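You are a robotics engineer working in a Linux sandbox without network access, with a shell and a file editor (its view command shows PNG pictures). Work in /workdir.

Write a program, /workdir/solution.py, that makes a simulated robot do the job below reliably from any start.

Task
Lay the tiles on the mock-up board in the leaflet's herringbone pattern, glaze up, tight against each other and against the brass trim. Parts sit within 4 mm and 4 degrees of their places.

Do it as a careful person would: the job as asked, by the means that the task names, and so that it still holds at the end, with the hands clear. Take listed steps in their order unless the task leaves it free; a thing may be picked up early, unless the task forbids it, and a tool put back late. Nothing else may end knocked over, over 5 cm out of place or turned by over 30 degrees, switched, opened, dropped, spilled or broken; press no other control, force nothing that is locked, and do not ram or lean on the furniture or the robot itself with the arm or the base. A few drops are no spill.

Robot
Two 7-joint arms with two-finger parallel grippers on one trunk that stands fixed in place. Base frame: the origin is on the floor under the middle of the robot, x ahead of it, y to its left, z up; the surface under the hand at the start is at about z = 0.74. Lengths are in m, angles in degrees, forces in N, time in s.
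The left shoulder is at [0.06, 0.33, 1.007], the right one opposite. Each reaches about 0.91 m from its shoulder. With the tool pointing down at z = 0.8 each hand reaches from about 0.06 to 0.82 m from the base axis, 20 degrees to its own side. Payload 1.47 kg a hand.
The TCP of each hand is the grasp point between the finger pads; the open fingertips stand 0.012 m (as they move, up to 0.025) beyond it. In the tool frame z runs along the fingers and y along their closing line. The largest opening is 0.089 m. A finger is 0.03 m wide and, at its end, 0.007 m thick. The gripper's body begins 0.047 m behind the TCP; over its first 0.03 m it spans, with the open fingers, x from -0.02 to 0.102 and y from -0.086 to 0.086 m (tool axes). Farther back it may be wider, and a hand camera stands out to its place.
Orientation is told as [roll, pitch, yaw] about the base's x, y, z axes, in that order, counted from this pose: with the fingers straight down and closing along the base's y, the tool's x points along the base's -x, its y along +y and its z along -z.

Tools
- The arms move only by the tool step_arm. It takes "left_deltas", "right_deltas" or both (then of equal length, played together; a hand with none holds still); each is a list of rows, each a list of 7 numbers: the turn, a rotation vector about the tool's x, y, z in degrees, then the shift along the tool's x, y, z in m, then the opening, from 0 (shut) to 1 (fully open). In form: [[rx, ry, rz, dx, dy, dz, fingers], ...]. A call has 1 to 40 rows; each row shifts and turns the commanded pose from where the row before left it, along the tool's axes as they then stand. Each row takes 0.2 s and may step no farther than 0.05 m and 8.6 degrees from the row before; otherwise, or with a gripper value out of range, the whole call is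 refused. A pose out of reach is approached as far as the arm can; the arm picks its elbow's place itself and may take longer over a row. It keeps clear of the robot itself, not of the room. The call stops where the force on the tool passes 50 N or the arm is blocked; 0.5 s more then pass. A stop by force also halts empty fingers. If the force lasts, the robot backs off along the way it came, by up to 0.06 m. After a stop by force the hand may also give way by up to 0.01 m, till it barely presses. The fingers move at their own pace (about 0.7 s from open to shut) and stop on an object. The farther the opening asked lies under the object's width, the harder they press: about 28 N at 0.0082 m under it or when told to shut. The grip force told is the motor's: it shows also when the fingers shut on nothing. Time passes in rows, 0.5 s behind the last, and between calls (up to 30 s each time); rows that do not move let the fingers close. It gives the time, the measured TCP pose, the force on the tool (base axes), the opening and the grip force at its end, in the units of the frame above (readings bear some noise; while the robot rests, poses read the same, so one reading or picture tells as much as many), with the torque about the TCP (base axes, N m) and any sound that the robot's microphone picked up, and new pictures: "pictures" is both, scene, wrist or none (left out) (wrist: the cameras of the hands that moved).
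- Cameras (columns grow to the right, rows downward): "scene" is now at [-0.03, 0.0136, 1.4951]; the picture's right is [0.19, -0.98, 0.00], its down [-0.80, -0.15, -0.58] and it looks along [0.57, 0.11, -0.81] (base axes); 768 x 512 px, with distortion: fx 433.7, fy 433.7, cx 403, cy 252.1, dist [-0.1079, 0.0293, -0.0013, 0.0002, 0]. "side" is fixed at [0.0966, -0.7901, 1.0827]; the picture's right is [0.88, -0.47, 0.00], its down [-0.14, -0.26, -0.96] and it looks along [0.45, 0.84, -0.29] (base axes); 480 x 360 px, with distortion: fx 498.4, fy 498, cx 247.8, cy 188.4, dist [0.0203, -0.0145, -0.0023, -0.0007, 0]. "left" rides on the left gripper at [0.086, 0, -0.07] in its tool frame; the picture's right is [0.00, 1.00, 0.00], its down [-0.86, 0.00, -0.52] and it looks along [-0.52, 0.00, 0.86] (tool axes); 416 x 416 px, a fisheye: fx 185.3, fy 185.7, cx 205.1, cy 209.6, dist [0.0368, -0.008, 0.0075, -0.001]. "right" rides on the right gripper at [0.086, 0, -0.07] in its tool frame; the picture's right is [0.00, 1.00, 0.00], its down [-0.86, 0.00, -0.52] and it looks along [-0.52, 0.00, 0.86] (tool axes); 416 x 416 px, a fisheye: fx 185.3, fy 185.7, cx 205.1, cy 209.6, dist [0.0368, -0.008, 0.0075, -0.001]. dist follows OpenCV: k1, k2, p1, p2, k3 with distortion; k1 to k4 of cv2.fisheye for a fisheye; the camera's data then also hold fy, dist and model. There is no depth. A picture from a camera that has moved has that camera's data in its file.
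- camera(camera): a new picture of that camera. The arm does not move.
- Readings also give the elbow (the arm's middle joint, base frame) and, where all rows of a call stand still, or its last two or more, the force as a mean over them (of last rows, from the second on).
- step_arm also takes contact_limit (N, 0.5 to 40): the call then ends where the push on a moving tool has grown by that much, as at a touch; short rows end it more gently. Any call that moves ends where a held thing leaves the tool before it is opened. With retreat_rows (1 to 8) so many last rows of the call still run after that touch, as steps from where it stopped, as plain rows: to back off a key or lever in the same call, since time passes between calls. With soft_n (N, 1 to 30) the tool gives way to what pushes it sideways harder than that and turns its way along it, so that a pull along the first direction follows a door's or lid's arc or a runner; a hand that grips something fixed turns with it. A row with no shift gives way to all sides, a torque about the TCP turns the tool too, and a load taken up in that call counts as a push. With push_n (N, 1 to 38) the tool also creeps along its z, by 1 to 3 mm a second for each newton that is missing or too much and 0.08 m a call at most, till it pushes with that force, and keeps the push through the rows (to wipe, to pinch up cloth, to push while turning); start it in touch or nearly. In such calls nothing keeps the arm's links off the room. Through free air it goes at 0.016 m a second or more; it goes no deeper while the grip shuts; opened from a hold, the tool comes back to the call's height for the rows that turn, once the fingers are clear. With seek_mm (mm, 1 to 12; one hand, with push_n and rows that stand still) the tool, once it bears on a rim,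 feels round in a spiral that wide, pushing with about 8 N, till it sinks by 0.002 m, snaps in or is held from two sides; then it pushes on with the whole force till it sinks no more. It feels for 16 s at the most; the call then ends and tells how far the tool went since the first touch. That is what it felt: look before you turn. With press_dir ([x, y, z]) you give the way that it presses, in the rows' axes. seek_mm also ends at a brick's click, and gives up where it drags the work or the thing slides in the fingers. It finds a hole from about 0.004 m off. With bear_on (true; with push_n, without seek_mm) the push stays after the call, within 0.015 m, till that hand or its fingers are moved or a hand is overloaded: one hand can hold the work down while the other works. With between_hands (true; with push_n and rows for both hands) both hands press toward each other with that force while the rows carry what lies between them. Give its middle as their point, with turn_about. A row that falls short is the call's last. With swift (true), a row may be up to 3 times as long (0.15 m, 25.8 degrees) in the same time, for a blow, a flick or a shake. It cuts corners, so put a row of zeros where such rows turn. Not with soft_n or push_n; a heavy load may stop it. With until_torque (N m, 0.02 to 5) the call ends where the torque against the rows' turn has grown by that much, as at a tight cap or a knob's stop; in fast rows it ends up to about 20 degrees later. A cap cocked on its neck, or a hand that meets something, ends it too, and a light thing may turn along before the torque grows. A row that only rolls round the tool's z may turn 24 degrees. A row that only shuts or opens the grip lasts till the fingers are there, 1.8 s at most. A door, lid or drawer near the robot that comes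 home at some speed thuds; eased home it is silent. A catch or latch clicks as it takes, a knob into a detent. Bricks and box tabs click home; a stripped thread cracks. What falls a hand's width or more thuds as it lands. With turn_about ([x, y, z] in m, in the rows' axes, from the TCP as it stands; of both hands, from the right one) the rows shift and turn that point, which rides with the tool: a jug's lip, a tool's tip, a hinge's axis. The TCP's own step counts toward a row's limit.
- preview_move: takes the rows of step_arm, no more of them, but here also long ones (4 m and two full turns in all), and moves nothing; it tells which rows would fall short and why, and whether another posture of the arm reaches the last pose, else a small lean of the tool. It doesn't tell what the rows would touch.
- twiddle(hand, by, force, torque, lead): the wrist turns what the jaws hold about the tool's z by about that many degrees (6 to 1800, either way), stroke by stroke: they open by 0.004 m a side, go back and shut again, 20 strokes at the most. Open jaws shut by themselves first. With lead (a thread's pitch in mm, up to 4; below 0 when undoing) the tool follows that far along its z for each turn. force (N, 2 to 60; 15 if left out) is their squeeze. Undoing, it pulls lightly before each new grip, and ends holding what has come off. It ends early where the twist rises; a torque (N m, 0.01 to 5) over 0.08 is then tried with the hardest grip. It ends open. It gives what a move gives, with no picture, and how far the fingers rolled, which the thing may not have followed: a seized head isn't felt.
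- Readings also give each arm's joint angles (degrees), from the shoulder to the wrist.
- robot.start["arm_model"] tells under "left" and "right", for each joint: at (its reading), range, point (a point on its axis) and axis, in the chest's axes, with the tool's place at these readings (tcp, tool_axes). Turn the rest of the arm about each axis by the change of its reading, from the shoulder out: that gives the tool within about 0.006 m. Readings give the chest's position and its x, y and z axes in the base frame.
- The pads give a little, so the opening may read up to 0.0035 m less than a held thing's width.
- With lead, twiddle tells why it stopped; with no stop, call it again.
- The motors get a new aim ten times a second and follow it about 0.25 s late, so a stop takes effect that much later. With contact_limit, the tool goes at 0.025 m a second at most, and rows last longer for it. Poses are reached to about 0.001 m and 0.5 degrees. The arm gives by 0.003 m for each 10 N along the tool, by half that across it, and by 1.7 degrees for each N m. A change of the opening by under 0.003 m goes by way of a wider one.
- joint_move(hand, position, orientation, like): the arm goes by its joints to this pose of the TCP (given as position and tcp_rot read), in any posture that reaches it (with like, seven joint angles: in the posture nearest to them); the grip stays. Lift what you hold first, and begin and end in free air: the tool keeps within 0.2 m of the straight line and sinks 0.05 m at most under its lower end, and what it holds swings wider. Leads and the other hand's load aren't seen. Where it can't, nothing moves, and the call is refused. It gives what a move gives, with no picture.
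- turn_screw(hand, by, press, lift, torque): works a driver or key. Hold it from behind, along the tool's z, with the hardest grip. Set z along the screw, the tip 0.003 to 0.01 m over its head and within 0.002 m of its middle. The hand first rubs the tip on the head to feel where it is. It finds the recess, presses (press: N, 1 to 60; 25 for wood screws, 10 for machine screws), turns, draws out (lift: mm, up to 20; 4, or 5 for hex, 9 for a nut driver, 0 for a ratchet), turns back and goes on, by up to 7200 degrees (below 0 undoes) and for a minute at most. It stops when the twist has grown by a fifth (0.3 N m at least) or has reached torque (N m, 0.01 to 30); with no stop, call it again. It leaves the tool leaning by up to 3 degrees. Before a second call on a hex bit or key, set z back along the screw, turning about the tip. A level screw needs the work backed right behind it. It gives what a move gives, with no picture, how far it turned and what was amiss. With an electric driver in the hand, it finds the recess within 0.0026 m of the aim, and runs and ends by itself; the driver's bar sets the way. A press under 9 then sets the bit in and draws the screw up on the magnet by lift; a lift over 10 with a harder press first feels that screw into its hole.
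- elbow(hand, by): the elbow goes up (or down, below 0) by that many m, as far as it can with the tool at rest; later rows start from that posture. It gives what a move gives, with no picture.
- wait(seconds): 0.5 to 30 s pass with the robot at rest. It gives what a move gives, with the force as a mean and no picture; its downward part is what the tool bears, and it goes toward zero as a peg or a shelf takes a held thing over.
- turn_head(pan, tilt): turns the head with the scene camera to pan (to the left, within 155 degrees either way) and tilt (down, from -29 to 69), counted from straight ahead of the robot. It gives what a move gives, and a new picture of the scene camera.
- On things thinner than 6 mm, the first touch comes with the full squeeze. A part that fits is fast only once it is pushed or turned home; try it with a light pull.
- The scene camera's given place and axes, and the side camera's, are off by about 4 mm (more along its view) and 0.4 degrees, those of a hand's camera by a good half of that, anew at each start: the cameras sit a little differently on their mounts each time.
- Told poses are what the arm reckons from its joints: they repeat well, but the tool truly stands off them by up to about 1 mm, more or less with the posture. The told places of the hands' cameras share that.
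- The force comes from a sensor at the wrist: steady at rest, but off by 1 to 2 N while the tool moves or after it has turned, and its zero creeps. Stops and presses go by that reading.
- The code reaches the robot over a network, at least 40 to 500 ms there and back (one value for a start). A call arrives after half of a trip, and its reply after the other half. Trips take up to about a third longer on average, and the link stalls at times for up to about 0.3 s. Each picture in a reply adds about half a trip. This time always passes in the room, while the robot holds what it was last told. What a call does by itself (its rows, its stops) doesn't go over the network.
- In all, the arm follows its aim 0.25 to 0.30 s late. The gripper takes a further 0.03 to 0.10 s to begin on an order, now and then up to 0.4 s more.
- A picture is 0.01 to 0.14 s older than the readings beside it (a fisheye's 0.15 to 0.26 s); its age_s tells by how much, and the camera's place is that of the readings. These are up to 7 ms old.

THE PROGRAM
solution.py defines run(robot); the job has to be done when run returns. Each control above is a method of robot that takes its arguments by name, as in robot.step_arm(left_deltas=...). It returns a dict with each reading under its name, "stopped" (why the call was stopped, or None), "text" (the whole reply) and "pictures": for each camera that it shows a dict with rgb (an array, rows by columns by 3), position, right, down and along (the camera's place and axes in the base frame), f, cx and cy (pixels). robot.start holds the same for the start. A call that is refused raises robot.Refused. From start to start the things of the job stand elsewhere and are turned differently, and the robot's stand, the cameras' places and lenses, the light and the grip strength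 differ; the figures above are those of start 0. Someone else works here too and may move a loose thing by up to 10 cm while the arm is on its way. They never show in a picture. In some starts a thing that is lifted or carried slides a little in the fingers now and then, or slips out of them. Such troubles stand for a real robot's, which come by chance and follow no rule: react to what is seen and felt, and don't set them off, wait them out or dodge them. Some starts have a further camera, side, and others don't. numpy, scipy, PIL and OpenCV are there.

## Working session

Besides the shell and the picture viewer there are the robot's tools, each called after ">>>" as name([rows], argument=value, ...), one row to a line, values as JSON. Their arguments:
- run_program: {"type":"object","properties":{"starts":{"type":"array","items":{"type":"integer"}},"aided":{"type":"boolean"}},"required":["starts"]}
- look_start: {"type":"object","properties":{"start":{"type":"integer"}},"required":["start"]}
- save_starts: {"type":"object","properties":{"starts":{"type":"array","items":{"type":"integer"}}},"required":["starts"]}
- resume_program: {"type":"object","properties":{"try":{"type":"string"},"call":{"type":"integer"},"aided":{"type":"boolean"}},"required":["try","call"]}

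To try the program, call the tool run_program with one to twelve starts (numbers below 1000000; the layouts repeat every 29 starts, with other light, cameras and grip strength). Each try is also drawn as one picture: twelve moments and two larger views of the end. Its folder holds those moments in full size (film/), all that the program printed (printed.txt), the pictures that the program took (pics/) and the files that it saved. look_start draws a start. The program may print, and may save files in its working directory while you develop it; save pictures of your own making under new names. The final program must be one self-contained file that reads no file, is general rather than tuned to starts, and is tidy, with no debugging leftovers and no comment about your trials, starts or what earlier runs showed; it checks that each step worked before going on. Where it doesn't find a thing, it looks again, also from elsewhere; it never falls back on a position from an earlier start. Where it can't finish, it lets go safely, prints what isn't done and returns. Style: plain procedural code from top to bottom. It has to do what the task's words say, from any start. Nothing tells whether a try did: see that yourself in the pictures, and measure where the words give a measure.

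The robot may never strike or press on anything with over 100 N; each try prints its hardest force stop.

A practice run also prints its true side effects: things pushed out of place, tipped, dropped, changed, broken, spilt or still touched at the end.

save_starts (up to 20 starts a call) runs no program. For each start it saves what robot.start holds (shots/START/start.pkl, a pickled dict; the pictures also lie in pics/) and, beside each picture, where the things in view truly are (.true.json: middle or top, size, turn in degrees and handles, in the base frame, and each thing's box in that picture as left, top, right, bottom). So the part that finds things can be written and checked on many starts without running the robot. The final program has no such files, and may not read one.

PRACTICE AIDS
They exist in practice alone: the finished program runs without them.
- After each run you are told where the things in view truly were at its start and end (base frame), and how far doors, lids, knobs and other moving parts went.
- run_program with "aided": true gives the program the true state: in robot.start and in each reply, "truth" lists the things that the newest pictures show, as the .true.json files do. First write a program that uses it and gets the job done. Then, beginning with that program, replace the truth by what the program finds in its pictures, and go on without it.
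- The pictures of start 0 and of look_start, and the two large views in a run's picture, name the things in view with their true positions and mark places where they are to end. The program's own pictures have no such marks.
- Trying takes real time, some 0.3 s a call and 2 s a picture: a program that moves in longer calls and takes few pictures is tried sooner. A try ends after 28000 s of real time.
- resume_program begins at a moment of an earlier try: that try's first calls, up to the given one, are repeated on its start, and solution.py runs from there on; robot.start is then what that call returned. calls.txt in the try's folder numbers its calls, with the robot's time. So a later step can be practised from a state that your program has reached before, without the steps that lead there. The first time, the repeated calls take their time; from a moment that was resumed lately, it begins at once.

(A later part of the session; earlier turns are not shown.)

```bash
cd /workdir && cat dev/build.sh && bash dev/build.sh && wc -l solution.py && sed -n 1,420p solution.py
```

```text
cd /workdir; cat dev/p[0-9]_*.py > solution.py; for x in "$@"; do cat dev/$x.py >> solution.py; done; python3 -c "import ast;ast.parse(open('/workdir/solution.py').read())"; date
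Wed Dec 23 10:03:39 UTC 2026
1425 solution.py
"""Lay the backsplash tiles on the mock-up board in the leaflet's herringbone pattern.

The head camera finds the board and the loose tiles, a hand camera measures each tile from close by.
A tile is gripped across its width, set down a finger's thickness short of its place and pushed home
from its two free sides. Poses are 4 x 4 matrices in the base frame. A tile's or the board's pose is
the middle of its top face; a tile's x runs along its length, the board's x and y point at the trims.
"""
from contextlib import suppress
from itertools import product
from types import SimpleNamespace

import cv2
import numpy as np
from numpy.linalg import inv, norm
from scipy.optimize import least_squares, linprog
from scipy.spatial.transform import Rotation

SIDE, THICKNESS, BEVEL, TIGHT_PITCH = 0.05, 0.01, 0.0014, 0.0497
BOARD_SIZE, BOARD_THICKNESS = (0.25, 0.35), 0.018
FIELD_SIZE, TRIM_WIDTH = (0.2, 0.3), 0.01
LEAFLET_SIZE, LEAFLET_SLOPE = (0.3, 0.42), 60
ROUGH_TABLE_HEIGHT = 0.74

# The leaflet's steps 2 to 6, a line each: colour, row and column from the trim's corner, rows, columns.
PATTERN = [
    ("green", 0, 0, 1, 1), ("white", 0, 1, 1, 2), ("white", 1, 0, 1, 2),
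    ("white", 2, 0, 1, 1), ("green", 3, 0, 1, 1), ("green", 2, 1, 2, 1),
    ("green", 1, 2, 2, 1), ("green", 0, 3, 2, 1), ("green", 0, 4, 1, 1),
    ("white", 0, 5, 1, 1), ("white", 1, 4, 1, 2), ("white", 2, 3, 1, 2),
    ("white", 3, 2, 1, 2), ("green", 3, 4, 1, 1), ("green", 2, 5, 2, 1),
]

HANDS = ("left", "right")
UPPER_ARM, FOREARM, WRIST_OFFSET, TOOL_LENGTH = 0.298, 0.351, 0.076, 0.247
STRETCH_RANGE, BEARING_RANGE, TWIST_LIMIT, LEAST_BEND = (0.2, 0.635), (-55, 90), 150, 27
FULL_OPENING, FINGER_WIDTH, FINGER_THICKNESS = 0.0888, 0.03, 0.007
GRIP_OPENING, RELEASE_OPENING, DRAG_OPENING = 0.036, 0.056, 0.015
HOVER, CARRY_CLEARANCE = 0.065, 0.018
FINGER_ROOM, PUSH_HEIGHT, PUSH_BEYOND = 0.021, 0.003, 0.007
HEAD_TURNS = ((0, 0), (25, 0), (-25, 0), (0, -12), (0, 12))
SNUG, FAIR = (0.002, 2.5), (0.0035, 3.5)
MOST_SECONDS, MOST_FRESH_STARTS = 3600, 5

CELL = 0.002
MAP_CORNER, MAP_SHAPE = np.array([0.1, -1.0]), (550, 1000)
UP = np.array([0.0, 0.0, 1.0])


class Setback(Exception):
    """A step did not work out; the job goes on from a fresh look at the table."""


# ---------------------------------------------------------------- geometry

def unit(vector):
    return vector / norm(vector, axis=-1, keepdims=True)


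def frame(position=(0, 0, 0), roll=0.0, pitch=0.0, yaw=0.0):
    pose = np.eye(4)
    pose[:3, :3] = Rotation.from_euler("xyz", [roll, pitch, yaw], degrees=True).as_matrix()
    pose[:3, 3] = position
    return pose


def shifted(pose, by):
    pose = pose.copy()
    pose[:3, 3] += by
    return pose


def levelled(pose, height):
    return frame([*pose[:2, 3], height], yaw=heading(pose))


def transform(pose, points):
    return np.asarray(points) @ pose[:3, :3].T + pose[:3, 3]


def heading(pose):
    return np.degrees(np.arctan2(pose[1, 0], pose[0, 0]))


def tilt(pose):
    return np.degrees(np.arccos(min(1.0, abs(pose[2, 2]))))


def apart(a, b):
    return norm(a[:2, 3] - b[:2, 3])


def angle_between(a, b):
    return np.degrees(np.arccos(np.clip((np.sum(a[:3, :3] * b[:3, :3]) - 1) / 2, -1, 1)))


def corners(size, margin=0.0):
    return np.array([[1, 1, 0], [-1, 1, 0], [-1, -1, 0], [1, -1, 0]]) * np.append(np.divide(size, 2) + margin, 0)


def lattice(size, spacing, margin=0.0):
    """Points that cover a rectangle about the origin, as rows by columns by 3."""
    spans = [side + 2 * margin for side in size]
    x, y = np.meshgrid(*[np.linspace(-s / 2, s / 2, round(s / spacing) + 1) for s in spans], indexing="ij")
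    return np.stack([x, y, np.zeros_like(x)], axis=-1)


def make_tile(colour, length, pose):
    """A green or a white tile, or an upturned one, which shows its bare back."""
    name = f"{colour} {'half ' if length < 1.5 * SIDE else ''}tile"
    inset = SIDE - TIGHT_PITCH if colour == "upturned" else 2 * BEVEL
    return SimpleNamespace(name=name, colour=colour, size=(length, SIDE), pose=pose,
                           face=(length - inset, SIDE - inset))


def moved(tile, pose):
    return make_tile(tile.colour, tile.size[0], pose)


def face_points(tile):
    return transform(tile.pose, lattice(tile.size, 0.005, -0.005))


def lowest_corner(tile):
    return transform(tile.pose, corners(tile.size))[:, 2].min()


def symmetries(tile):
    return range(0, 360, 90 if tile.size[0] == SIDE else 180)


def overlap(a, b):
    """The share of the smaller tile that the other one covers, seen from above."""
    if apart(a.pose, b.pose) > 3 * SIDE:
        return 0.0
    outlines = [np.float32(1000 * transform(t.pose, corners(t.size))[:, :2]) for t in (a, b)]
    return cv2.intersectConvexConvex(*outlines)[0] / (1e6 * SIDE * min(a.size[0], b.size[0]))


def lies_on(upper, lower):
    return upper.pose[2, 3] > lower.pose[2, 3] + 0.003 and overlap(upper, lower) > 0.005


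def on_table(job, tile):
    return tile.pose[2, 3] < job.table + THICKNESS + 0.003


def over_board(job, points, margin=0.0):
    return np.all(abs(transform(inv(job.board), points)[..., :2]) < np.divide(BOARD_SIZE, 2) + margin, axis=-1)


def setbacks_at(job, tile):
    return sum(other.name == tile.name and apart(tile.pose, other.pose) < 0.02 for other in job.setbacks)


def pattern_places(board):
    places = []
    for colour, row, column, rows, columns in PATTERN:
        middle = np.divide(FIELD_SIZE, 2) - TIGHT_PITCH * np.array([row + rows / 2, column + columns / 2])
        pose = board @ frame([*middle, THICKNESS], yaw=90 if columns > rows else 0)
        places.append(make_tile(colour, SIDE * rows * columns, pose))
    return places


def misfit(job, tile, place):
    """How far the tile has still to go along the board's axes, and by how many degrees it is askew."""
    period = symmetries(tile).step
    askew = (heading(inv(place.pose) @ tile.pose) + period / 2) % period - period / 2
    return (place.pose[:3, 3] - tile.pose[:3, 3]) @ job.board[:3, :3], abs(askew)


# ---------------------------------------------------------------- the map of the table

def map_points(height):
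    rows, columns = np.indices(MAP_SHAPE)
    return np.dstack([MAP_CORNER[0] + CELL * rows, MAP_CORNER[1] + CELL * columns, np.full(MAP_SHAPE, height)])


def look_up(grid, points):
    index = np.clip(np.rint((points[..., :2] - MAP_CORNER) / CELL).astype(int), 0, np.subtract(MAP_SHAPE, 1))
    return grid[index[..., 0], index[..., 1]]


def paint(grid, outline, value):
    cells = (outline[:, :2] - MAP_CORNER) / CELL
    return cv2.fillConvexPoly(grid, np.int32(np.rint(16 * cells[:, ::-1])), float(value), shift=4)


def height_map(job, tiles=()):
    """The height of the table, the board with its trims and laid tiles, the given tiles and the leaflet."""
    depth, width = FIELD_SIZE
    slabs = [(job.board, BOARD_SIZE),
             (job.board @ frame([(depth + TRIM_WIDTH) / 2, TRIM_WIDTH / 2, THICKNESS]), (TRIM_WIDTH, width + TRIM_WIDTH)),
             (job.board @ frame([0, (width + TRIM_WIDTH) / 2, THICKNESS]), (depth, TRIM_WIDTH))]
    slabs += [(tile.pose, tile.size) for tile in [*job.places[:job.laid], *tiles]]
    heights = np.full(MAP_SHAPE, job.table, np.float32)
    for pose, size in sorted(slabs, key=lambda slab: slab[0][2, 3]):
        paint(heights, transform(pose, corners(size, -CELL / 2)), pose[2, 3])
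    return np.maximum(heights, job.leaflet)


def surroundings(job, tile):
    """The height of all that lies under the tile or beside it."""
    return height_map(job, [other for other in job.loose if other is not tile and not lies_on(other, tile)])


# ---------------------------------------------------------------- pictures

def project(view, points, mount=None):
    """The pixels at which points of the base frame show; mount stands in for the camera's known offset."""
    lens, k = view.lens, view.lens["dist"]
    camera = view.told @ (view.mount if mount is None else mount)
    x, y, z = np.moveaxis((points - camera[:3, 3]) @ camera[:3, :3], -1, 0)
    if lens["model"] == "fisheye":
        radius = np.hypot(x, y) + 1e-12
        slant = np.arctan2(radius, z)
        scale = slant * np.polyval([k[3], k[2], k[1], k[0], 1], slant ** 2) / radius
        u, v = x * scale, y * scale
    else:
        z = np.maximum(z, 0.55 * np.hypot(x, y))
        x, y = x / z, y / z
        r2 = x * x + y * y
        scale = np.polyval([k[4], k[1], k[0], 1], r2)
        u = x * scale + 2 * k[2] * x * y + k[3] * (r2 + 2 * x * x)
        v = y * scale + 2 * k[3] * x * y + k[2] * (r2 + 2 * y * y)
    return np.stack([lens["f"] * u + lens["cx"], lens["fy"] * v + lens["cy"]], axis=-1)


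def sample(view, pixels):
    grid = np.float32(pixels).reshape(len(pixels), -1, 2)
    return cv2.remap(view.image, grid, None, cv2.INTER_LINEAR).reshape(*pixels.shape[:-1], 3)


def colours_at(view, points):
    return sample(view, project(view, points))


def tones(colours):
    """Lightness, redness and yellowness on a log scale, on which exposure and colour cast are mere offsets."""
    red, green, blue = np.moveaxis(np.log(np.maximum(colours, 0) + 8), -1, 0)
    return np.stack([(red + green + blue) / 3, red - green, green - blue], axis=-1)


def materials(view, colours):
    """What the colours are likely to be, judged against the table's colour in the same picture."""
    light, red, yellow = np.moveaxis(tones(colours) - view.table_tone, -1, 0)
    return SimpleNamespace(
        light=light,
        dark=colours.max(axis=-1) < 0.5 * np.exp(view.table_tone[0]),
        table=(abs(red) < 0.1) & (abs(yellow) < 0.12) & (abs(light) < 0.6),
        green=(red < -0.37) & (light > -0.9),
        pale=(red >= -0.37) & (red < -0.11) & (yellow < 0.1) & (light > 0.15),
        biscuit=(abs(red + yellow + 0.21) < 0.08) & (abs(red + 0.14) < 0.06) & (light > 0.2),
        brass=(yellow > 0.25) & (light > -0.6))


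def make_view(job, camera, picture):
    told = frame(picture["position"])
    told[:3, :3] = np.column_stack([picture["right"], picture["down"], picture["along"]])
    image = cv2.GaussianBlur(np.float32(picture["rgb"]), (0, 0), 0.7)
    if camera in HANDS:
        image[round(picture["cy"] + 0.6 * picture["f"]):] = 0  # the gripper's own body
    view = SimpleNamespace(camera=camera, lens=picture, told=told, mount=job.mounts[camera], image=image)
    axis = unit(told[:3, 2] - 0.2 * UP)
    aim = told[:3, 3] + axis * (job.table - told[2, 3]) / axis[2]
    points = (aim + lattice((0.6, 0.7), 0.015)).reshape(-1, 3)
    colours = colours_at(view, points)
    shown = colours.max(axis=1) > 25
    bare = shown & look_up(job.bare, points)
    view.table_tone = np.median(tones(colours[bare if bare.sum() > 50 else shown]), axis=0)
    return view


def trace_rim(view, pose, size, span):
    """Where the picture shows a rectangle's rim, and how well all four sides lie on edges as it is, from 0 to 1.

    A tile's rim is the innermost edge within span pixels. The board's is a strong edge, along the trims the outermost.
    """
    is_board = size == BOARD_SIZE
    ends = corners(size)
    sides = [np.linspace(a, b, round(np.sqrt(norm(b - a)) * 60))[1:-1] for a, b in zip(ends, np.roll(ends, -1, 0))]
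    points, side = np.vstack(sides), np.repeat(range(4), [len(side) for side in sides])
    ahead = unit(np.roll(ends, -1, 0) - ends)[side]
    pixels = project(view, transform(pose, points))
    along = unit(project(view, transform(pose, points + 0.001 * ahead)) - pixels)
    outward = along[:, ::-1] * [-1, 1]
    offsets = np.arange(-span - 1, span + 1.1, 0.5)
    across = pixels[:, None] + offsets[:, None] * outward[:, None]
    profile = np.mean([sample(view, across + k * along[:, None]) for k in (-1, 0, 1)], axis=0)
    slope = norm(profile[:, 2:] - profile[:, :-2], axis=2)
    before, here, after = slope[:, :-2], slope[:, 1:-1], slope[:, 2:]
    least = np.maximum(7, (0.45 if is_board else 0.2) * here.max(axis=1, keepdims=True))
    peaks = (here >= before) & (here > after) & (here > least)
    trimmed = is_board & np.isin(side, (0, 3))
    first = range(len(points)), np.where(trimmed, -1 - peaks[:, ::-1].argmax(axis=1), peaks.argmax(axis=1))
    bend = np.maximum(2 * here[first] - before[first] - after[first], 1e-6)
    offset = offsets[2:-2][first[1]] + 0.25 * (after[first] - before[first]) / bend
    hidden = materials(view, profile[:, 0]).dark
    seen = peaks.any(axis=1) & ~hidden
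    marks = np.where(hidden, 0.5, np.max(peaks * np.exp(-(offsets[2:-2] / 1.8) ** 2), axis=1))
    by_side = np.bincount(side, marks) / np.bincount(side)
    return SimpleNamespace(points=points[seen], outward=outward[seen], agreement=(by_side.mean() + by_side.min()) / 2,
                           pixels=(pixels + offset[:, None] * outward)[seen])


def rim_errors(view, pose, rim, mount=None):
    return np.sum((project(view, transform(pose, rim.points), mount) - rim.pixels) * rim.outward, axis=1)


def nudge(values, free=range(6)):
    """A small change of pose from millimetres and degrees; free tells which of the six are given."""
    change = np.zeros(6)
    change[list(free)] = values
    return frame(change[:3] / 1000, *change[3:])


def fit_rectangle(views, pose, size, spans, free=(0, 1, 5)):
    """The pose that lays the rectangle on the pictures' edges, and how well these then agree."""
    def errors(x):
        return np.concatenate([0.03 * x, *(rim_errors(view, pose @ nudge(x, free), rim) for view, rim in rims)])

    for span in spans:
        rims = [(view, trace_rim(view, pose, size, span)) for view in views]
        fit = least_squares(errors, np.zeros(len(free)), loss="cauchy", f_scale=span / 3, max_nfev=12, ftol=1e-3)
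        pose = pose @ nudge(fit.x, free)
    return pose, np.median([trace_rim(view, pose, size, 3).agreement for view in views])


# ---------------------------------------------------------------- finding the board

def board_rim(view, board):
    pose = fit_rectangle([view], board, BOARD_SIZE, (5, 3), range(6))[0]
    return trace_rim(view, pose, BOARD_SIZE, 2)


def spot_board(job, view):
    """The pose of the pale board with brass along two edges, or None."""
    cell = 2 * CELL
    x, y, _ = np.moveaxis(lattice(BOARD_SIZE, cell, 0.019), -1, 0)
    inside = np.float32((abs(x) < BOARD_SIZE[0] / 2) & (abs(y) < BOARD_SIZE[1] / 2))
    beyond = np.maximum(x - FIELD_SIZE[0] / 2, y - FIELD_SIZE[1] / 2)
    trims = np.float32((beyond > -0.004) & (beyond < 0.02)) * inside
    face = inside / inside.sum() - 0.5 * (1 - inside) / (1 - inside).sum()
    area = lattice((1.0, 1.4), cell)
    best, board = 0.7, None
    for yaw in range(-44, 45, 2):
        points = transform(frame([0.6, 0, job.table + BOARD_THICKNESS], yaw=yaw), area)
        seen = materials(view, colours_at(view, points))
        brass = cv2.matchTemplate(np.float32(seen.brass), trims / trims.sum(), cv2.TM_CCORR)
        score = (brass + cv2.matchTemplate(np.float32(seen.pale | seen.brass), face, cv2.TM_CCORR)) * (brass > 0.1)
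        row, column = np.unravel_index(score.argmax(), score.shape)
        if score[row, column] > best:
            best = score[row, column]
            board = frame(points[row + face.shape[0] // 2, column + face.shape[1] // 2], yaw=yaw)
    if board is None:
        return None
    board = fit_rectangle([view], board, BOARD_SIZE, (6, 4))[0]
    return board if board_rim(view, board).agreement > 0.5 else None


def calibrate(job, sightings, free):
    """Fit the board's pose and the cameras' offsets on their mounts to all sightings of the board's rim.

    Each sighting may also be off by about a millimetre on its own, as the arm's told poses are.
    """
    cameras = sorted({view.camera for view, _ in sightings})
    spread = np.concatenate([np.multiply([4, 4, 6, 0.4, 0.4, 0.4], 0.6 if c in HANDS else 1) for c in cameras])
    rims = [(view, board_rim(view, board)) for view, board in sightings]
    ends = np.cumsum([len(spread), 3 * len(rims), len(free)])

    def unpack(x):
        offsets, slips, change = np.split(x, ends[:2])
        mounts = dict(zip(cameras, map(nudge, offsets.reshape(-1, 6))))
        return job.board @ nudge(change, free), mounts, slips.reshape(-1, 3), offsets / spread

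    def errors(x):
        board, mounts, slips, offsets = unpack(x)
        seen = [rim_errors(view, shifted(board, slip / 1000), rim, mounts[view.camera])
                for (view, rim), slip in zip(rims, slips)]
        return np.concatenate([*seen, *slips, offsets])

    job.board, mounts, _, _ = unpack(least_squares(errors, np.zeros(ends[-1]), loss="soft_l1").x)
    job.mounts.update(mounts)
    job.table = job.board[2, 3] - BOARD_THICKNESS
    job.places = pattern_places(job.board)


def chart_table(job, view):
    """Note where the table is bare, what the leaflet behind the board hides, and the wedge that it fills."""
    points = map_points(job.table)
    job.bare = cv2.medianBlur(np.uint8(materials(view, colours_at(view, points)).table), 5) > 0
    card = frame(pitch=-LEAFLET_SLOPE) @ frame([LEAFLET_SIZE[0] / 2, 0, 0])
    probes = lattice(LEAFLET_SIZE, 0.02, 0.01)[:8].reshape(-1, 3)
    beyond = np.max(abs(probes[:, :2]) - np.divide(LEAFLET_SIZE, 2), axis=1)
    probes, outside = probes[beyond > -0.02], beyond[beyond > -0.02] > 0
    feet = transform(job.board, lattice((0.3, 0.6), 0.01) + [0.27, 0, -BOARD_THICKNESS]).reshape(-1, 1, 3)
    best, foot = 0.6, None
    for yaw in heading(job.board) + np.arange(-24, 25, 3):
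        seen = materials(view, colours_at(view, feet + transform(frame(yaw=yaw) @ card, probes)))
        score = seen.table[:, outside].mean(axis=1) + (0.5 * seen.pale - seen.table)[:, ~outside].mean(axis=1)
        if score.max() > best:
            best, foot = score.max(), frame(feet[score.argmax(), 0], yaw=yaw)
    if foot is not None:
        outline = along_sight(view, transform(foot @ card, corners(LEAFLET_SIZE)), job.table)
        job.hidden = paint(np.zeros(MAP_SHAPE, np.uint8), outline, 1) > 0
        depth, aside, _ = np.moveaxis(transform(inv(foot), points), -1, 0)
        within = (depth > -0.015) & (abs(aside) < LEAFLET_SIZE[1] / 2 + 0.02)
        job.leaflet = np.float32(within * (job.table + np.minimum(0.04 + 2 * depth, 0.3)))


# ---------------------------------------------------------------- finding tiles

def along_sight(view, points, height):
    """The points at that height which show in the same pixels as the given ones."""
    eye = (view.told @ view.mount)[:3, 3]
    return eye + (points - eye) * ((height - eye[2]) / (points[..., 2:] - eye[2]))


def by_shoulder(job, view, points):
    """Whether the picture may have one of the robot's own white shoulders in front of the points."""
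    return np.any([norm(along_sight(view, points, shoulder[2]) - shoulder, axis=-1) < 0.21
```

```bash
cd /workdir && sed -n 420,800p solution.py
```

```text
    return np.any([norm(along_sight(view, points, shoulder[2]) - shoulder, axis=-1) < 0.21
                   for shoulder in job.shoulder.values()], axis=0)


def glazes(job, view, points):
    """The colours at the points, and whether either glaze or a tile's back shows there."""
    colours = colours_at(view, points)
    seen = materials(view, colours)
    spots = transform(job.board, lattice(BOARD_SIZE, 0.01, -0.006))
    board = materials(view, colours_at(view, spots))
    bare = board.pale & (look_up(height_map(job), spots) < job.board[2, 3] + 0.003)
    board_light = np.median(board.light[bare]) if bare.sum() > 20 else 0.5
    brighter = min(board_light + 0.13, np.log(250) - view.table_tone[0])
    before_board = over_board(job, along_sight(view, points, job.board[2, 3]), 0.004)
    white = seen.pale & ~seen.biscuit & (seen.light > np.where(before_board, brighter, 0.35))
    return colours, {"green": seen.green, "white": white, "upturned": seen.biscuit}


def shows(job, view, tile):
    """Whether the picture has the tile's glaze where its pose puts it. Glare may whiten much of a green one."""
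    colours, glaze = glazes(job, view, face_points(tile))
    if materials(view, colours).table.mean() > 0.3:
        return False
    green, white, back = (mask.mean() for mask in glaze.values())
    if tile.colour == "green":
        return green > 0.12
    return green < 0.05 and (white > 0.3 and back < 0.5 if tile.colour == "white" else back >= 0.5)


def is_gone(job, view, tile):
    """Whether the picture has bare table or board where the tile was."""
    colours, glaze = glazes(job, view, face_points(tile))
    seen = materials(view, colours)
    return np.mean(seen.table | (seen.pale & ~glaze["white"] & ~seen.biscuit)) > 0.4


def match_outlines(plane, colours, glaze, least):
    """Scores and tiles whose outline and glaze fit a square picture from above the plane's origin."""
    count = len(colours)
    middle = (count - 1) / 2
    found = []
    for yaw in range(0, 90, 5):
        turn = cv2.getRotationMatrix2D((middle, middle), -yaw, 1)
        image = cv2.warpAffine(colours, turn, (count, count))
        masks = {colour: cv2.warpAffine(np.float32(mask), turn, (count, count)) for colour, mask in glaze.items()}
        steps = [norm(np.roll(image, 1, axis) - np.roll(image, -1, axis), axis=2) for axis in (0, 1)]
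        edges = [np.clip((step - 6) / 18, 0, 1) for step in steps]
        for size in ((SIDE, SIDE), (2 * SIDE, SIDE), (SIDE, 2 * SIDE)):
            rows, columns = (int(side / CELL / 2) for side in size)
            ends, flanks = cv2.blur(edges[0], (2 * columns - 3, 1)), cv2.blur(edges[1], (1, 2 * rows - 3))
            rim = sum(np.roll(ends, s * rows, 0) + np.roll(flanks, s * columns, 1) for s in (1, -1)) / 4
            for colour, mask in masks.items():
                score = rim * cv2.blur(mask, (2 * columns - 1, 2 * rows - 1)) ** 2
                for cell in np.argwhere((score > least) & (score == cv2.dilate(score, np.ones((13, 13))))):
                    pose = plane @ frame(yaw=yaw) @ frame([*(cell - middle) * CELL, 0], yaw=90 * (columns > rows))
                    found.append((score[tuple(cell)], make_tile(colour, max(size), pose)))
    return found


def spot_tiles(job, view, middle, width):
    """Scores and loose tiles that a picture from afar may show in a square about the middle, likeliest first."""
    plane = frame([*middle[:2], job.table + THICKNESS])
    points = transform(plane, lattice((width, width), CELL))
    colours, glaze = glazes(job, view, points)
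    table = cv2.blur(np.float32(materials(view, colours).table), (61, 61)) > 0.25
    laid_height = job.board[2, 3] + THICKNESS
    raised = along_sight(view, points, laid_height)
    workplace = (table | over_board(job, raised)) & ~look_up(job.hidden, points)
    glaze = {colour: np.float32(mask & workplace) for colour, mask in glaze.items()}
    for place in job.places[:job.laid]:
        within = np.all(abs(transform(inv(place.pose), raised)[..., :2]) < np.divide(place.size, 2) + 0.004, axis=-1)
        glaze[place.colour][within] *= 0.5
    matches = []
    for score, tile in match_outlines(plane, colours, glaze, 0.27):
        higher = along_sight(view, tile.pose[:3, 3], laid_height)
        if over_board(job, higher):
            tile.pose[:3, 3] = higher
        if score > 0.6 or not by_shoulder(job, view, higher):
            matches.append((score, tile))
    return sorted(matches, key=lambda match: 0.2 * setbacks_at(job, match[1]) - match[0] - 3 * match[1].size[0])


def spot_standing(job, view):
    """The middle of a small thing amid the table that is no known tile, such as a tile on its edge; or None."""
    points = map_points(job.table)
    known = np.float32(job.bare)
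    for pose, size in [(job.board, BOARD_SIZE), *((tile.pose, tile.size) for tile in workable(job))]:
        paint(known, along_sight(view, transform(pose, corners(size, 0.02)), job.table), 1)
    amid = cv2.blur(known, (81, 81)) > np.where(by_shoulder(job, view, points), 0.8, 0.7)
    odd = (known == 0) & amid & ~job.hidden & (points[..., 0] > 0.25)
    share = cv2.GaussianBlur(np.float32(odd), (0, 0), 10)
    cell = np.unravel_index(share.argmax(), MAP_SHAPE)
    return along_sight(view, points[cell], job.table + SIDE / 2) if share[cell] > 0.14 else None


def is_lacking(job, tile, found):
    """Whether the pattern needs a tile like this one besides those found. An upturned one may be of either colour."""
    have = [other.colour for other in found if other.size == tile.size and setbacks_at(job, other) < 2]
    need = [place.colour for place in job.places[job.laid:] if place.size == tile.size]
    return len(have) < len(need) and (tile.colour == "upturned" or have.count(tile.colour) < need.count(tile.colour))


def take_stock(job, view, middle, width):
    """Bring the list of loose tiles up to date with a picture from afar, with no more of a kind than are to be laid."""
    known, fresh = [tile for tile in job.loose if not is_gone(job, view, tile)], []
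    for score, tile in spot_tiles(job, view, middle, width):
        same = [other for other in known if other.colour == tile.colour and overlap(tile, other) > 0.3]
        rest = [other for other in known if not any(other is old for old in same)]
        better = all(score > 0.45 and on_table(job, other) and tile.size >= other.size for other in same)
        if better and is_lacking(job, tile, rest + fresh) and all(overlap(tile, other) <= 0.3 for other in fresh):
            known = rest
            fresh.append(moved(tile, fit_rectangle([view], tile.pose, tile.face, (2,))[0]))
    job.loose = known + fresh


def resting_pose(heights, tile, inset):
    """The lowest pose that the tile can take on what lies under it, leaving out that much of its rim."""
    level = levelled(tile.pose, 0)
    underside = transform(tile.pose, lattice(tile.size, 0.003, -inset).reshape(-1, 3) - THICKNESS * UP)
    ground = look_up(heights, underside)
    height, slope = float(ground.max()), (0, 0)
    if np.ptp(ground) > 0.002:
        terms = np.column_stack([np.ones(len(ground)), transform(inv(level), underside)[:, :2]])
        height, *slope = linprog([1, 0, 0], -terms, -ground, bounds=[(None, None), (-1, 1), (-1, 1)]).x
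    pitch, roll = np.degrees(np.arctan(slope))
    return level @ frame(height * UP, roll, -pitch) @ frame(THICKNESS * UP)


def hovering(tile, rest):
    """How high each of the tile's corners is over where it would be in the resting pose."""
    return (transform(tile.pose, corners(tile.size)) - transform(rest, corners(tile.size)))[:, 2]


def confirm_tile(job, view, expected):
    """The tile as one picture from close by shows it, if it lies flat and much as expected; else None."""
    pose, agreement = fit_rectangle([view], expected.pose, expected.face, (7, 4, 3))
    tile = moved(expected, pose)
    at_rest = max(abs(hovering(tile, resting_pose(surroundings(job, expected), tile, 0.005)))) < 0.001
    return tile if agreement > 0.62 and at_rest and tilt(pose) < 1 and shows(job, view, tile) else None


def support(job, views, tile):
    """How well most of the pictures bear the tile out, each of them allowed to be a little off."""
    return np.median([fit_rectangle([view], tile.pose, tile.face, (3,))[1] * shows(job, view, tile) for view in views])


def guess_poses(job, view, expected, radius):
    """Rough poses, flat at one height or another, in which the picture may show the tile within the radius."""
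    guesses = []
    for level in (1, 2, 3, 4):
        plane = frame([*expected.pose[:2, 3], job.table + 0.0095 * level])
        colours, glaze = glazes(job, view, transform(plane, lattice((0.14, 0.14), CELL, radius)))
        mask = np.maximum(glaze[expected.colour], 0.75 * materials(view, colours).pale)
        distinct = []
        matches = match_outlines(plane, colours, {expected.colour: mask}, 0.35)
        for _, tile in sorted(matches, key=lambda match: 3 * apart(match[1].pose, expected.pose) - match[0]):
            if (len(distinct) < 5 and tile.name == expected.name and apart(tile.pose, expected.pose) < radius
                    and all(overlap(tile, other) < 0.8 for other in distinct) and shows(job, view, tile)):
                distinct.append(tile)
        guesses += distinct
    return guesses


def measure_tile(job, views, expected):
    """The loose tile nearest the expected one in pictures from several sides, lying flat or propped up; or None."""
    heights = surroundings(job, expected)
    best, found = -np.inf, None
    for guess in [expected, *(guess for view in views for guess in guess_poses(job, view, expected, 0.11))]:
        tile = moved(guess, fit_rectangle(views, guess.pose, guess.face, (10, 7, 4, 3), range(6))[0])
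        rests = [resting_pose(heights, tile, inset) for inset in (0.005, 0.001)]
        fitting = [rest for rest in rests if max(abs(hovering(tile, rest))) < 0.0062]
        if fitting:
            tile = moved(tile, fit_rectangle(views, fitting[0], tile.face, (4, 3))[0])
        elif hovering(tile, rests[0]).mean() < 0:
            continue
        agreement = support(job, views, tile) - 0.15 * (not fitting)
        merit = agreement - 1.5 * apart(tile.pose, expected.pose)
        if agreement > 0.52 and merit > best:
            best, found = merit, tile
    return found

# ---------------------------------------------------------------- moving the arms

def fingertip(opening):
    """How far the fingertips stand beyond the TCP; their linkage swings them forward as they shut."""
    return np.interp(opening, [0, 0.031, 0.049, 0.062, 0.076, 0.089], [0.0244, 0.0249, 0.0229, 0.0207, 0.0169, 0.0122])


def gripper_points(opening, closed_to):
    """Points round the gripper in its own frame, over all that the fingers sweep as they close."""
    tip, outer = fingertip(closed_to), opening / 2 + FINGER_THICKNESS + 0.002
    across = np.linspace(-0.5, 0.5, 7) * FINGER_WIDTH
    half = np.array([
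        *product(across, np.linspace(closed_to / 2 + 0.002, outer, 4), (tip,)),
        *product(across, np.linspace(closed_to / 2 + 0.002, outer + 0.004, 4), (tip - 0.007,)),
        *product(across, (outer + 0.007,), (tip - 0.016, tip - 0.035)),
        *product((-0.01, 0.01), (0.056 + 0.4 * opening,), (-0.035, -0.06)),
        *product((-0.03, 0.03), (0, 0.053), (-0.043,)),
        *product((-0.06, 0.07, 0.112), (0.02,), (-0.06, -0.1)),
        *product((-0.045, 0.045), (0, 0.053), (-0.09, -0.145, -0.2))])
    return np.vstack([half, half * [1, -1, 1]])


def is_clear(heights, pose, points):
    points = transform(pose, points)
    return bool(np.all(points[..., 2] > look_up(heights, points)))


def wrist(job, hand, pose):
    """For a tool pose, with the elbow up: the wrist's distance and outward bearing from the shoulder, twist and bend."""
    offset = pose[:3, 3] - TOOL_LENGTH * pose[:3, 2] - job.shoulder[hand]
    x, y, z = offset @ pose[:3, :3]
    across = np.hypot(x, y) - WRIST_OFFSET
    stretch = np.hypot(across, z)
    forearm = np.arccos(min(1, (FOREARM ** 2 + stretch ** 2 - UPPER_ARM ** 2) / (2 * FOREARM * stretch)))
    return SimpleNamespace(stretch=stretch, twist=np.degrees(np.arctan2(y, x)),
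                           bearing=np.degrees(np.arctan2(offset[1], offset[0])) * np.sign(job.shoulder[hand][1]),
                           bend=np.degrees(np.arctan2(across, z) - forearm))


def in_reach(job, hand, pose):
    arm = wrist(job, hand, pose)
    return (STRETCH_RANGE[0] < arm.stretch < STRETCH_RANGE[1] and BEARING_RANGE[0] < arm.bearing < BEARING_RANGE[1]
            and abs(arm.twist) < TWIST_LIMIT and arm.bend > LEAST_BEND)


def tool_pose(job, hand, position, along, twist):
    """The pose with the fingers along a direction and the last joint turned by twist."""
    z = unit(along)
    y = unit(np.cross(z, position - job.shoulder[hand]))
    pose = frame(position)
    pose[:3, :3] = np.column_stack([np.cross(y, z), y, z])
    return pose @ frame(yaw=-twist)


def way(job, hand, start, goal, step):
    """Poses, one for each row, along a line that skirts the shoulder and turns the last joint the way that it can go."""
    shoulder = job.shoulder[hand]
    ends = np.array([[*pose[:3, 3] - shoulder, *pose[:3, 2], wrist(job, hand, pose).twist] for pose in (start, goal)])
    least_radius = min(0.36, *norm(ends[:, :2], axis=1))
    for count in range(1 + int(norm(goal[:3, 3] - start[:3, 3]) / step), 120):
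        rows = np.linspace(*ends, count + 1)
        rows[:, :2] *= np.maximum(1, least_radius / norm(rows[:, :2], axis=1, keepdims=True))
        poses = [tool_pose(job, hand, shoulder + row[:3], row[3:6], row[6]) for row in rows]
        strides = np.diff(rows, axis=0)
        if (norm(strides[:, :3], axis=1).max() <= step and abs(strides[0, 6]) < 16
                and max(angle_between(a, b) for a, b in zip(poses, poses[1:])) < 8.4):
            return poses[1:]
    raise Setback(f"the {hand} hand has no way to its goal")


def way_round(job, hand, start, goal, step):
    """The direct way if that keeps the gripper off the leaflet, else one that swings in toward the robot."""
    sweep = gripper_points(FULL_OPENING, FULL_OPENING)
    ways = []
    for limit in max(start[0, 3], goal[0, 3]) - np.arange(0, 0.25, 0.04):
        inner = [shifted(pose, [limit - pose[0, 3], 0, 0]) for pose in (start, goal) if pose[0, 3] > limit]
        poses = [pose for a, b in zip([start, *inner], [*inner, goal]) for pose in way(job, hand, a, b, step)]
        ways.append((sum(not is_clear(job.leaflet, pose, sweep) for pose in poses), poses))
        if ways[-1][0] == 0:
            break
    return min(ways, key=lambda entry: entry[0])[1]


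def measured_pose(job, hand):
    return frame(job.reply[f"{hand}_position"], *job.reply[f"{hand}_tcp_rot"]) @ frame(pitch=180)


def stands_at(job, hand, pose, distance, angle):
    now = measured_pose(job, hand)
    return norm(now[:3, 3] - pose[:3, 3]) < distance and angle_between(now, pose) < angle


def holds_tile(job, hand):
    return abs(job.reply[f"{hand}_gripper_width"] - SIDE) < 0.005 and job.reply[f"{hand}_finger_force"] > 4


def play(job, hand, poses, **options):
    """Run the hand through the poses, a row each. Tells whether it got through, neither stopped nor led astray."""
    for first in range(0, len(poses), 40):
        part = [job.aim[hand], *poses[first:first + 40]]
        steps = [inv(a) @ b for a, b in zip(part, part[1:])]
        rows = [[*Rotation.from_matrix(step[:3, :3]).as_rotvec(degrees=True), *step[:3, 3],
                 job.opening[hand] / FULL_OPENING] for step in steps]
        job.reply = job.robot.step_arm(**{f"{hand}_deltas": np.array(rows).tolist()}, **options)
        job.aim[hand] = part[-1]
        if job.reply["stopped"] or not stands_at(job, hand, part[-1], 0.02, 4):
            job.aim[hand] = measured_pose(job, hand)
            return False
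    return True


def travel(job, hand, *goals, step=0.048, look=False):
    """Move through free air by way of the goals; with look, give the hand camera's view at rest at the end."""
    for _ in range(3):
        poses = []
        for start, goal in zip([job.aim[hand], *goals], goals):
            poses += way_round(job, hand, start, goal, step) + [goal]
        through = play(job, hand, poses, pictures="wrist") if look else play(job, hand, poses[:-1])
        if not through:
            break
        if stands_at(job, hand, goals[-1], 0.003, 1.5):
            return make_view(job, hand, job.reply["pictures"][hand]) if look else None
        job.aim[hand] = measured_pose(job, hand)
        goals = goals[-1:]
    raise Setback(job.reply["stopped"] or f"the {hand} hand falls short of its goal")


def feel(job, hand, direction, distance, beyond, limit=5.0):
    """Move till a touch, slowly about the distance where it is expected, and at most so far beyond.

    Gives how far the hand went and whether it touched.
    """
    start = job.aim[hand]
    slow_from = max(0.0, distance - 0.003)
    stride = 0.004 if direction[2] < -0.5 else 0.0025
    marks = [*np.arange(slow_from, 1e-4, -stride)[::-1],
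             *np.linspace(slow_from, distance + beyond, 2 + int((distance + beyond - slow_from) / 0.0013))[1:]]
    touched = not play(job, hand, [shifted(start, mark * direction) for mark in marks], contact_limit=limit)
    went = (measured_pose(job, hand)[:3, 3] - start[:3, 3]) @ direction
    if touched:
        job.aim[hand] = shifted(start, went * direction)
    return went, touched


def set_fingers(job, hand, opening):
    job.opening[hand] = opening
    play(job, hand, [job.aim[hand]])


def raised(job, pose, clearance=HOVER):
    """The pose itself, or the one straight above it that has the fingertips that high over the laid tiles."""
    floor = job.board[2, 3] + THICKNESS + fingertip(0) + clearance
    return shifted(pose, max(0.0, floor - pose[2, 3]) * UP)


def parking_pose(job, hand):
    shoulder = job.shoulder[hand]
    return frame(shoulder + [0.08, 0.41 * np.sign(shoulder[1]), 0.05], roll=180)


def settle_arm(job, hand):
    """Put the arm into its parking posture: out to the side, the elbow up and no joint near its end."""
    pose = parking_pose(job, hand)
    try:
        job.reply = job.robot.joint_move(hand=hand, position=pose[:3, 3].tolist(), orientation=[0, 0, 180],
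                                         like=[-79, -12, 0, 115, 0, 77, -79])
    except job.robot.Refused:
        travel(job, hand, pose)
        return
    job.aim[hand] = measured_pose(job, hand) if job.reply["stopped"] else pose


def let_go(job, hand):
    """If the hand still holds a tile, lower it till it bears and open the fingers."""
    if holds_tile(job, hand):
        feel(job, hand, -UP, max(0, job.aim[hand][2, 3] - fingertip(SIDE) - job.table), 0.003, limit=4.0)
        set_fingers(job, hand, RELEASE_OPENING)


def park(job):
    """Take the working hand out of the head camera's sight and the other hand's way."""
    hand = job.working
    if hand is None:
        return
    let_go(job, hand)
    with suppress(Setback):  # an arm that falls short on the direct way still gets there by its joints
        if raised(job, job.aim[hand], 0.03)[2, 3] > job.aim[hand][2, 3]:
            travel(job, hand, raised(job, job.aim[hand]), step=0.02)
        travel(job, hand, parking_pose(job, hand))
    settle_arm(job, hand)
    job.working = None


def employ(job, hand):
    if job.working != hand:
        park(job)
        job.working = hand


# ---------------------------------------------------------------- choosing how to handle a tile
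```

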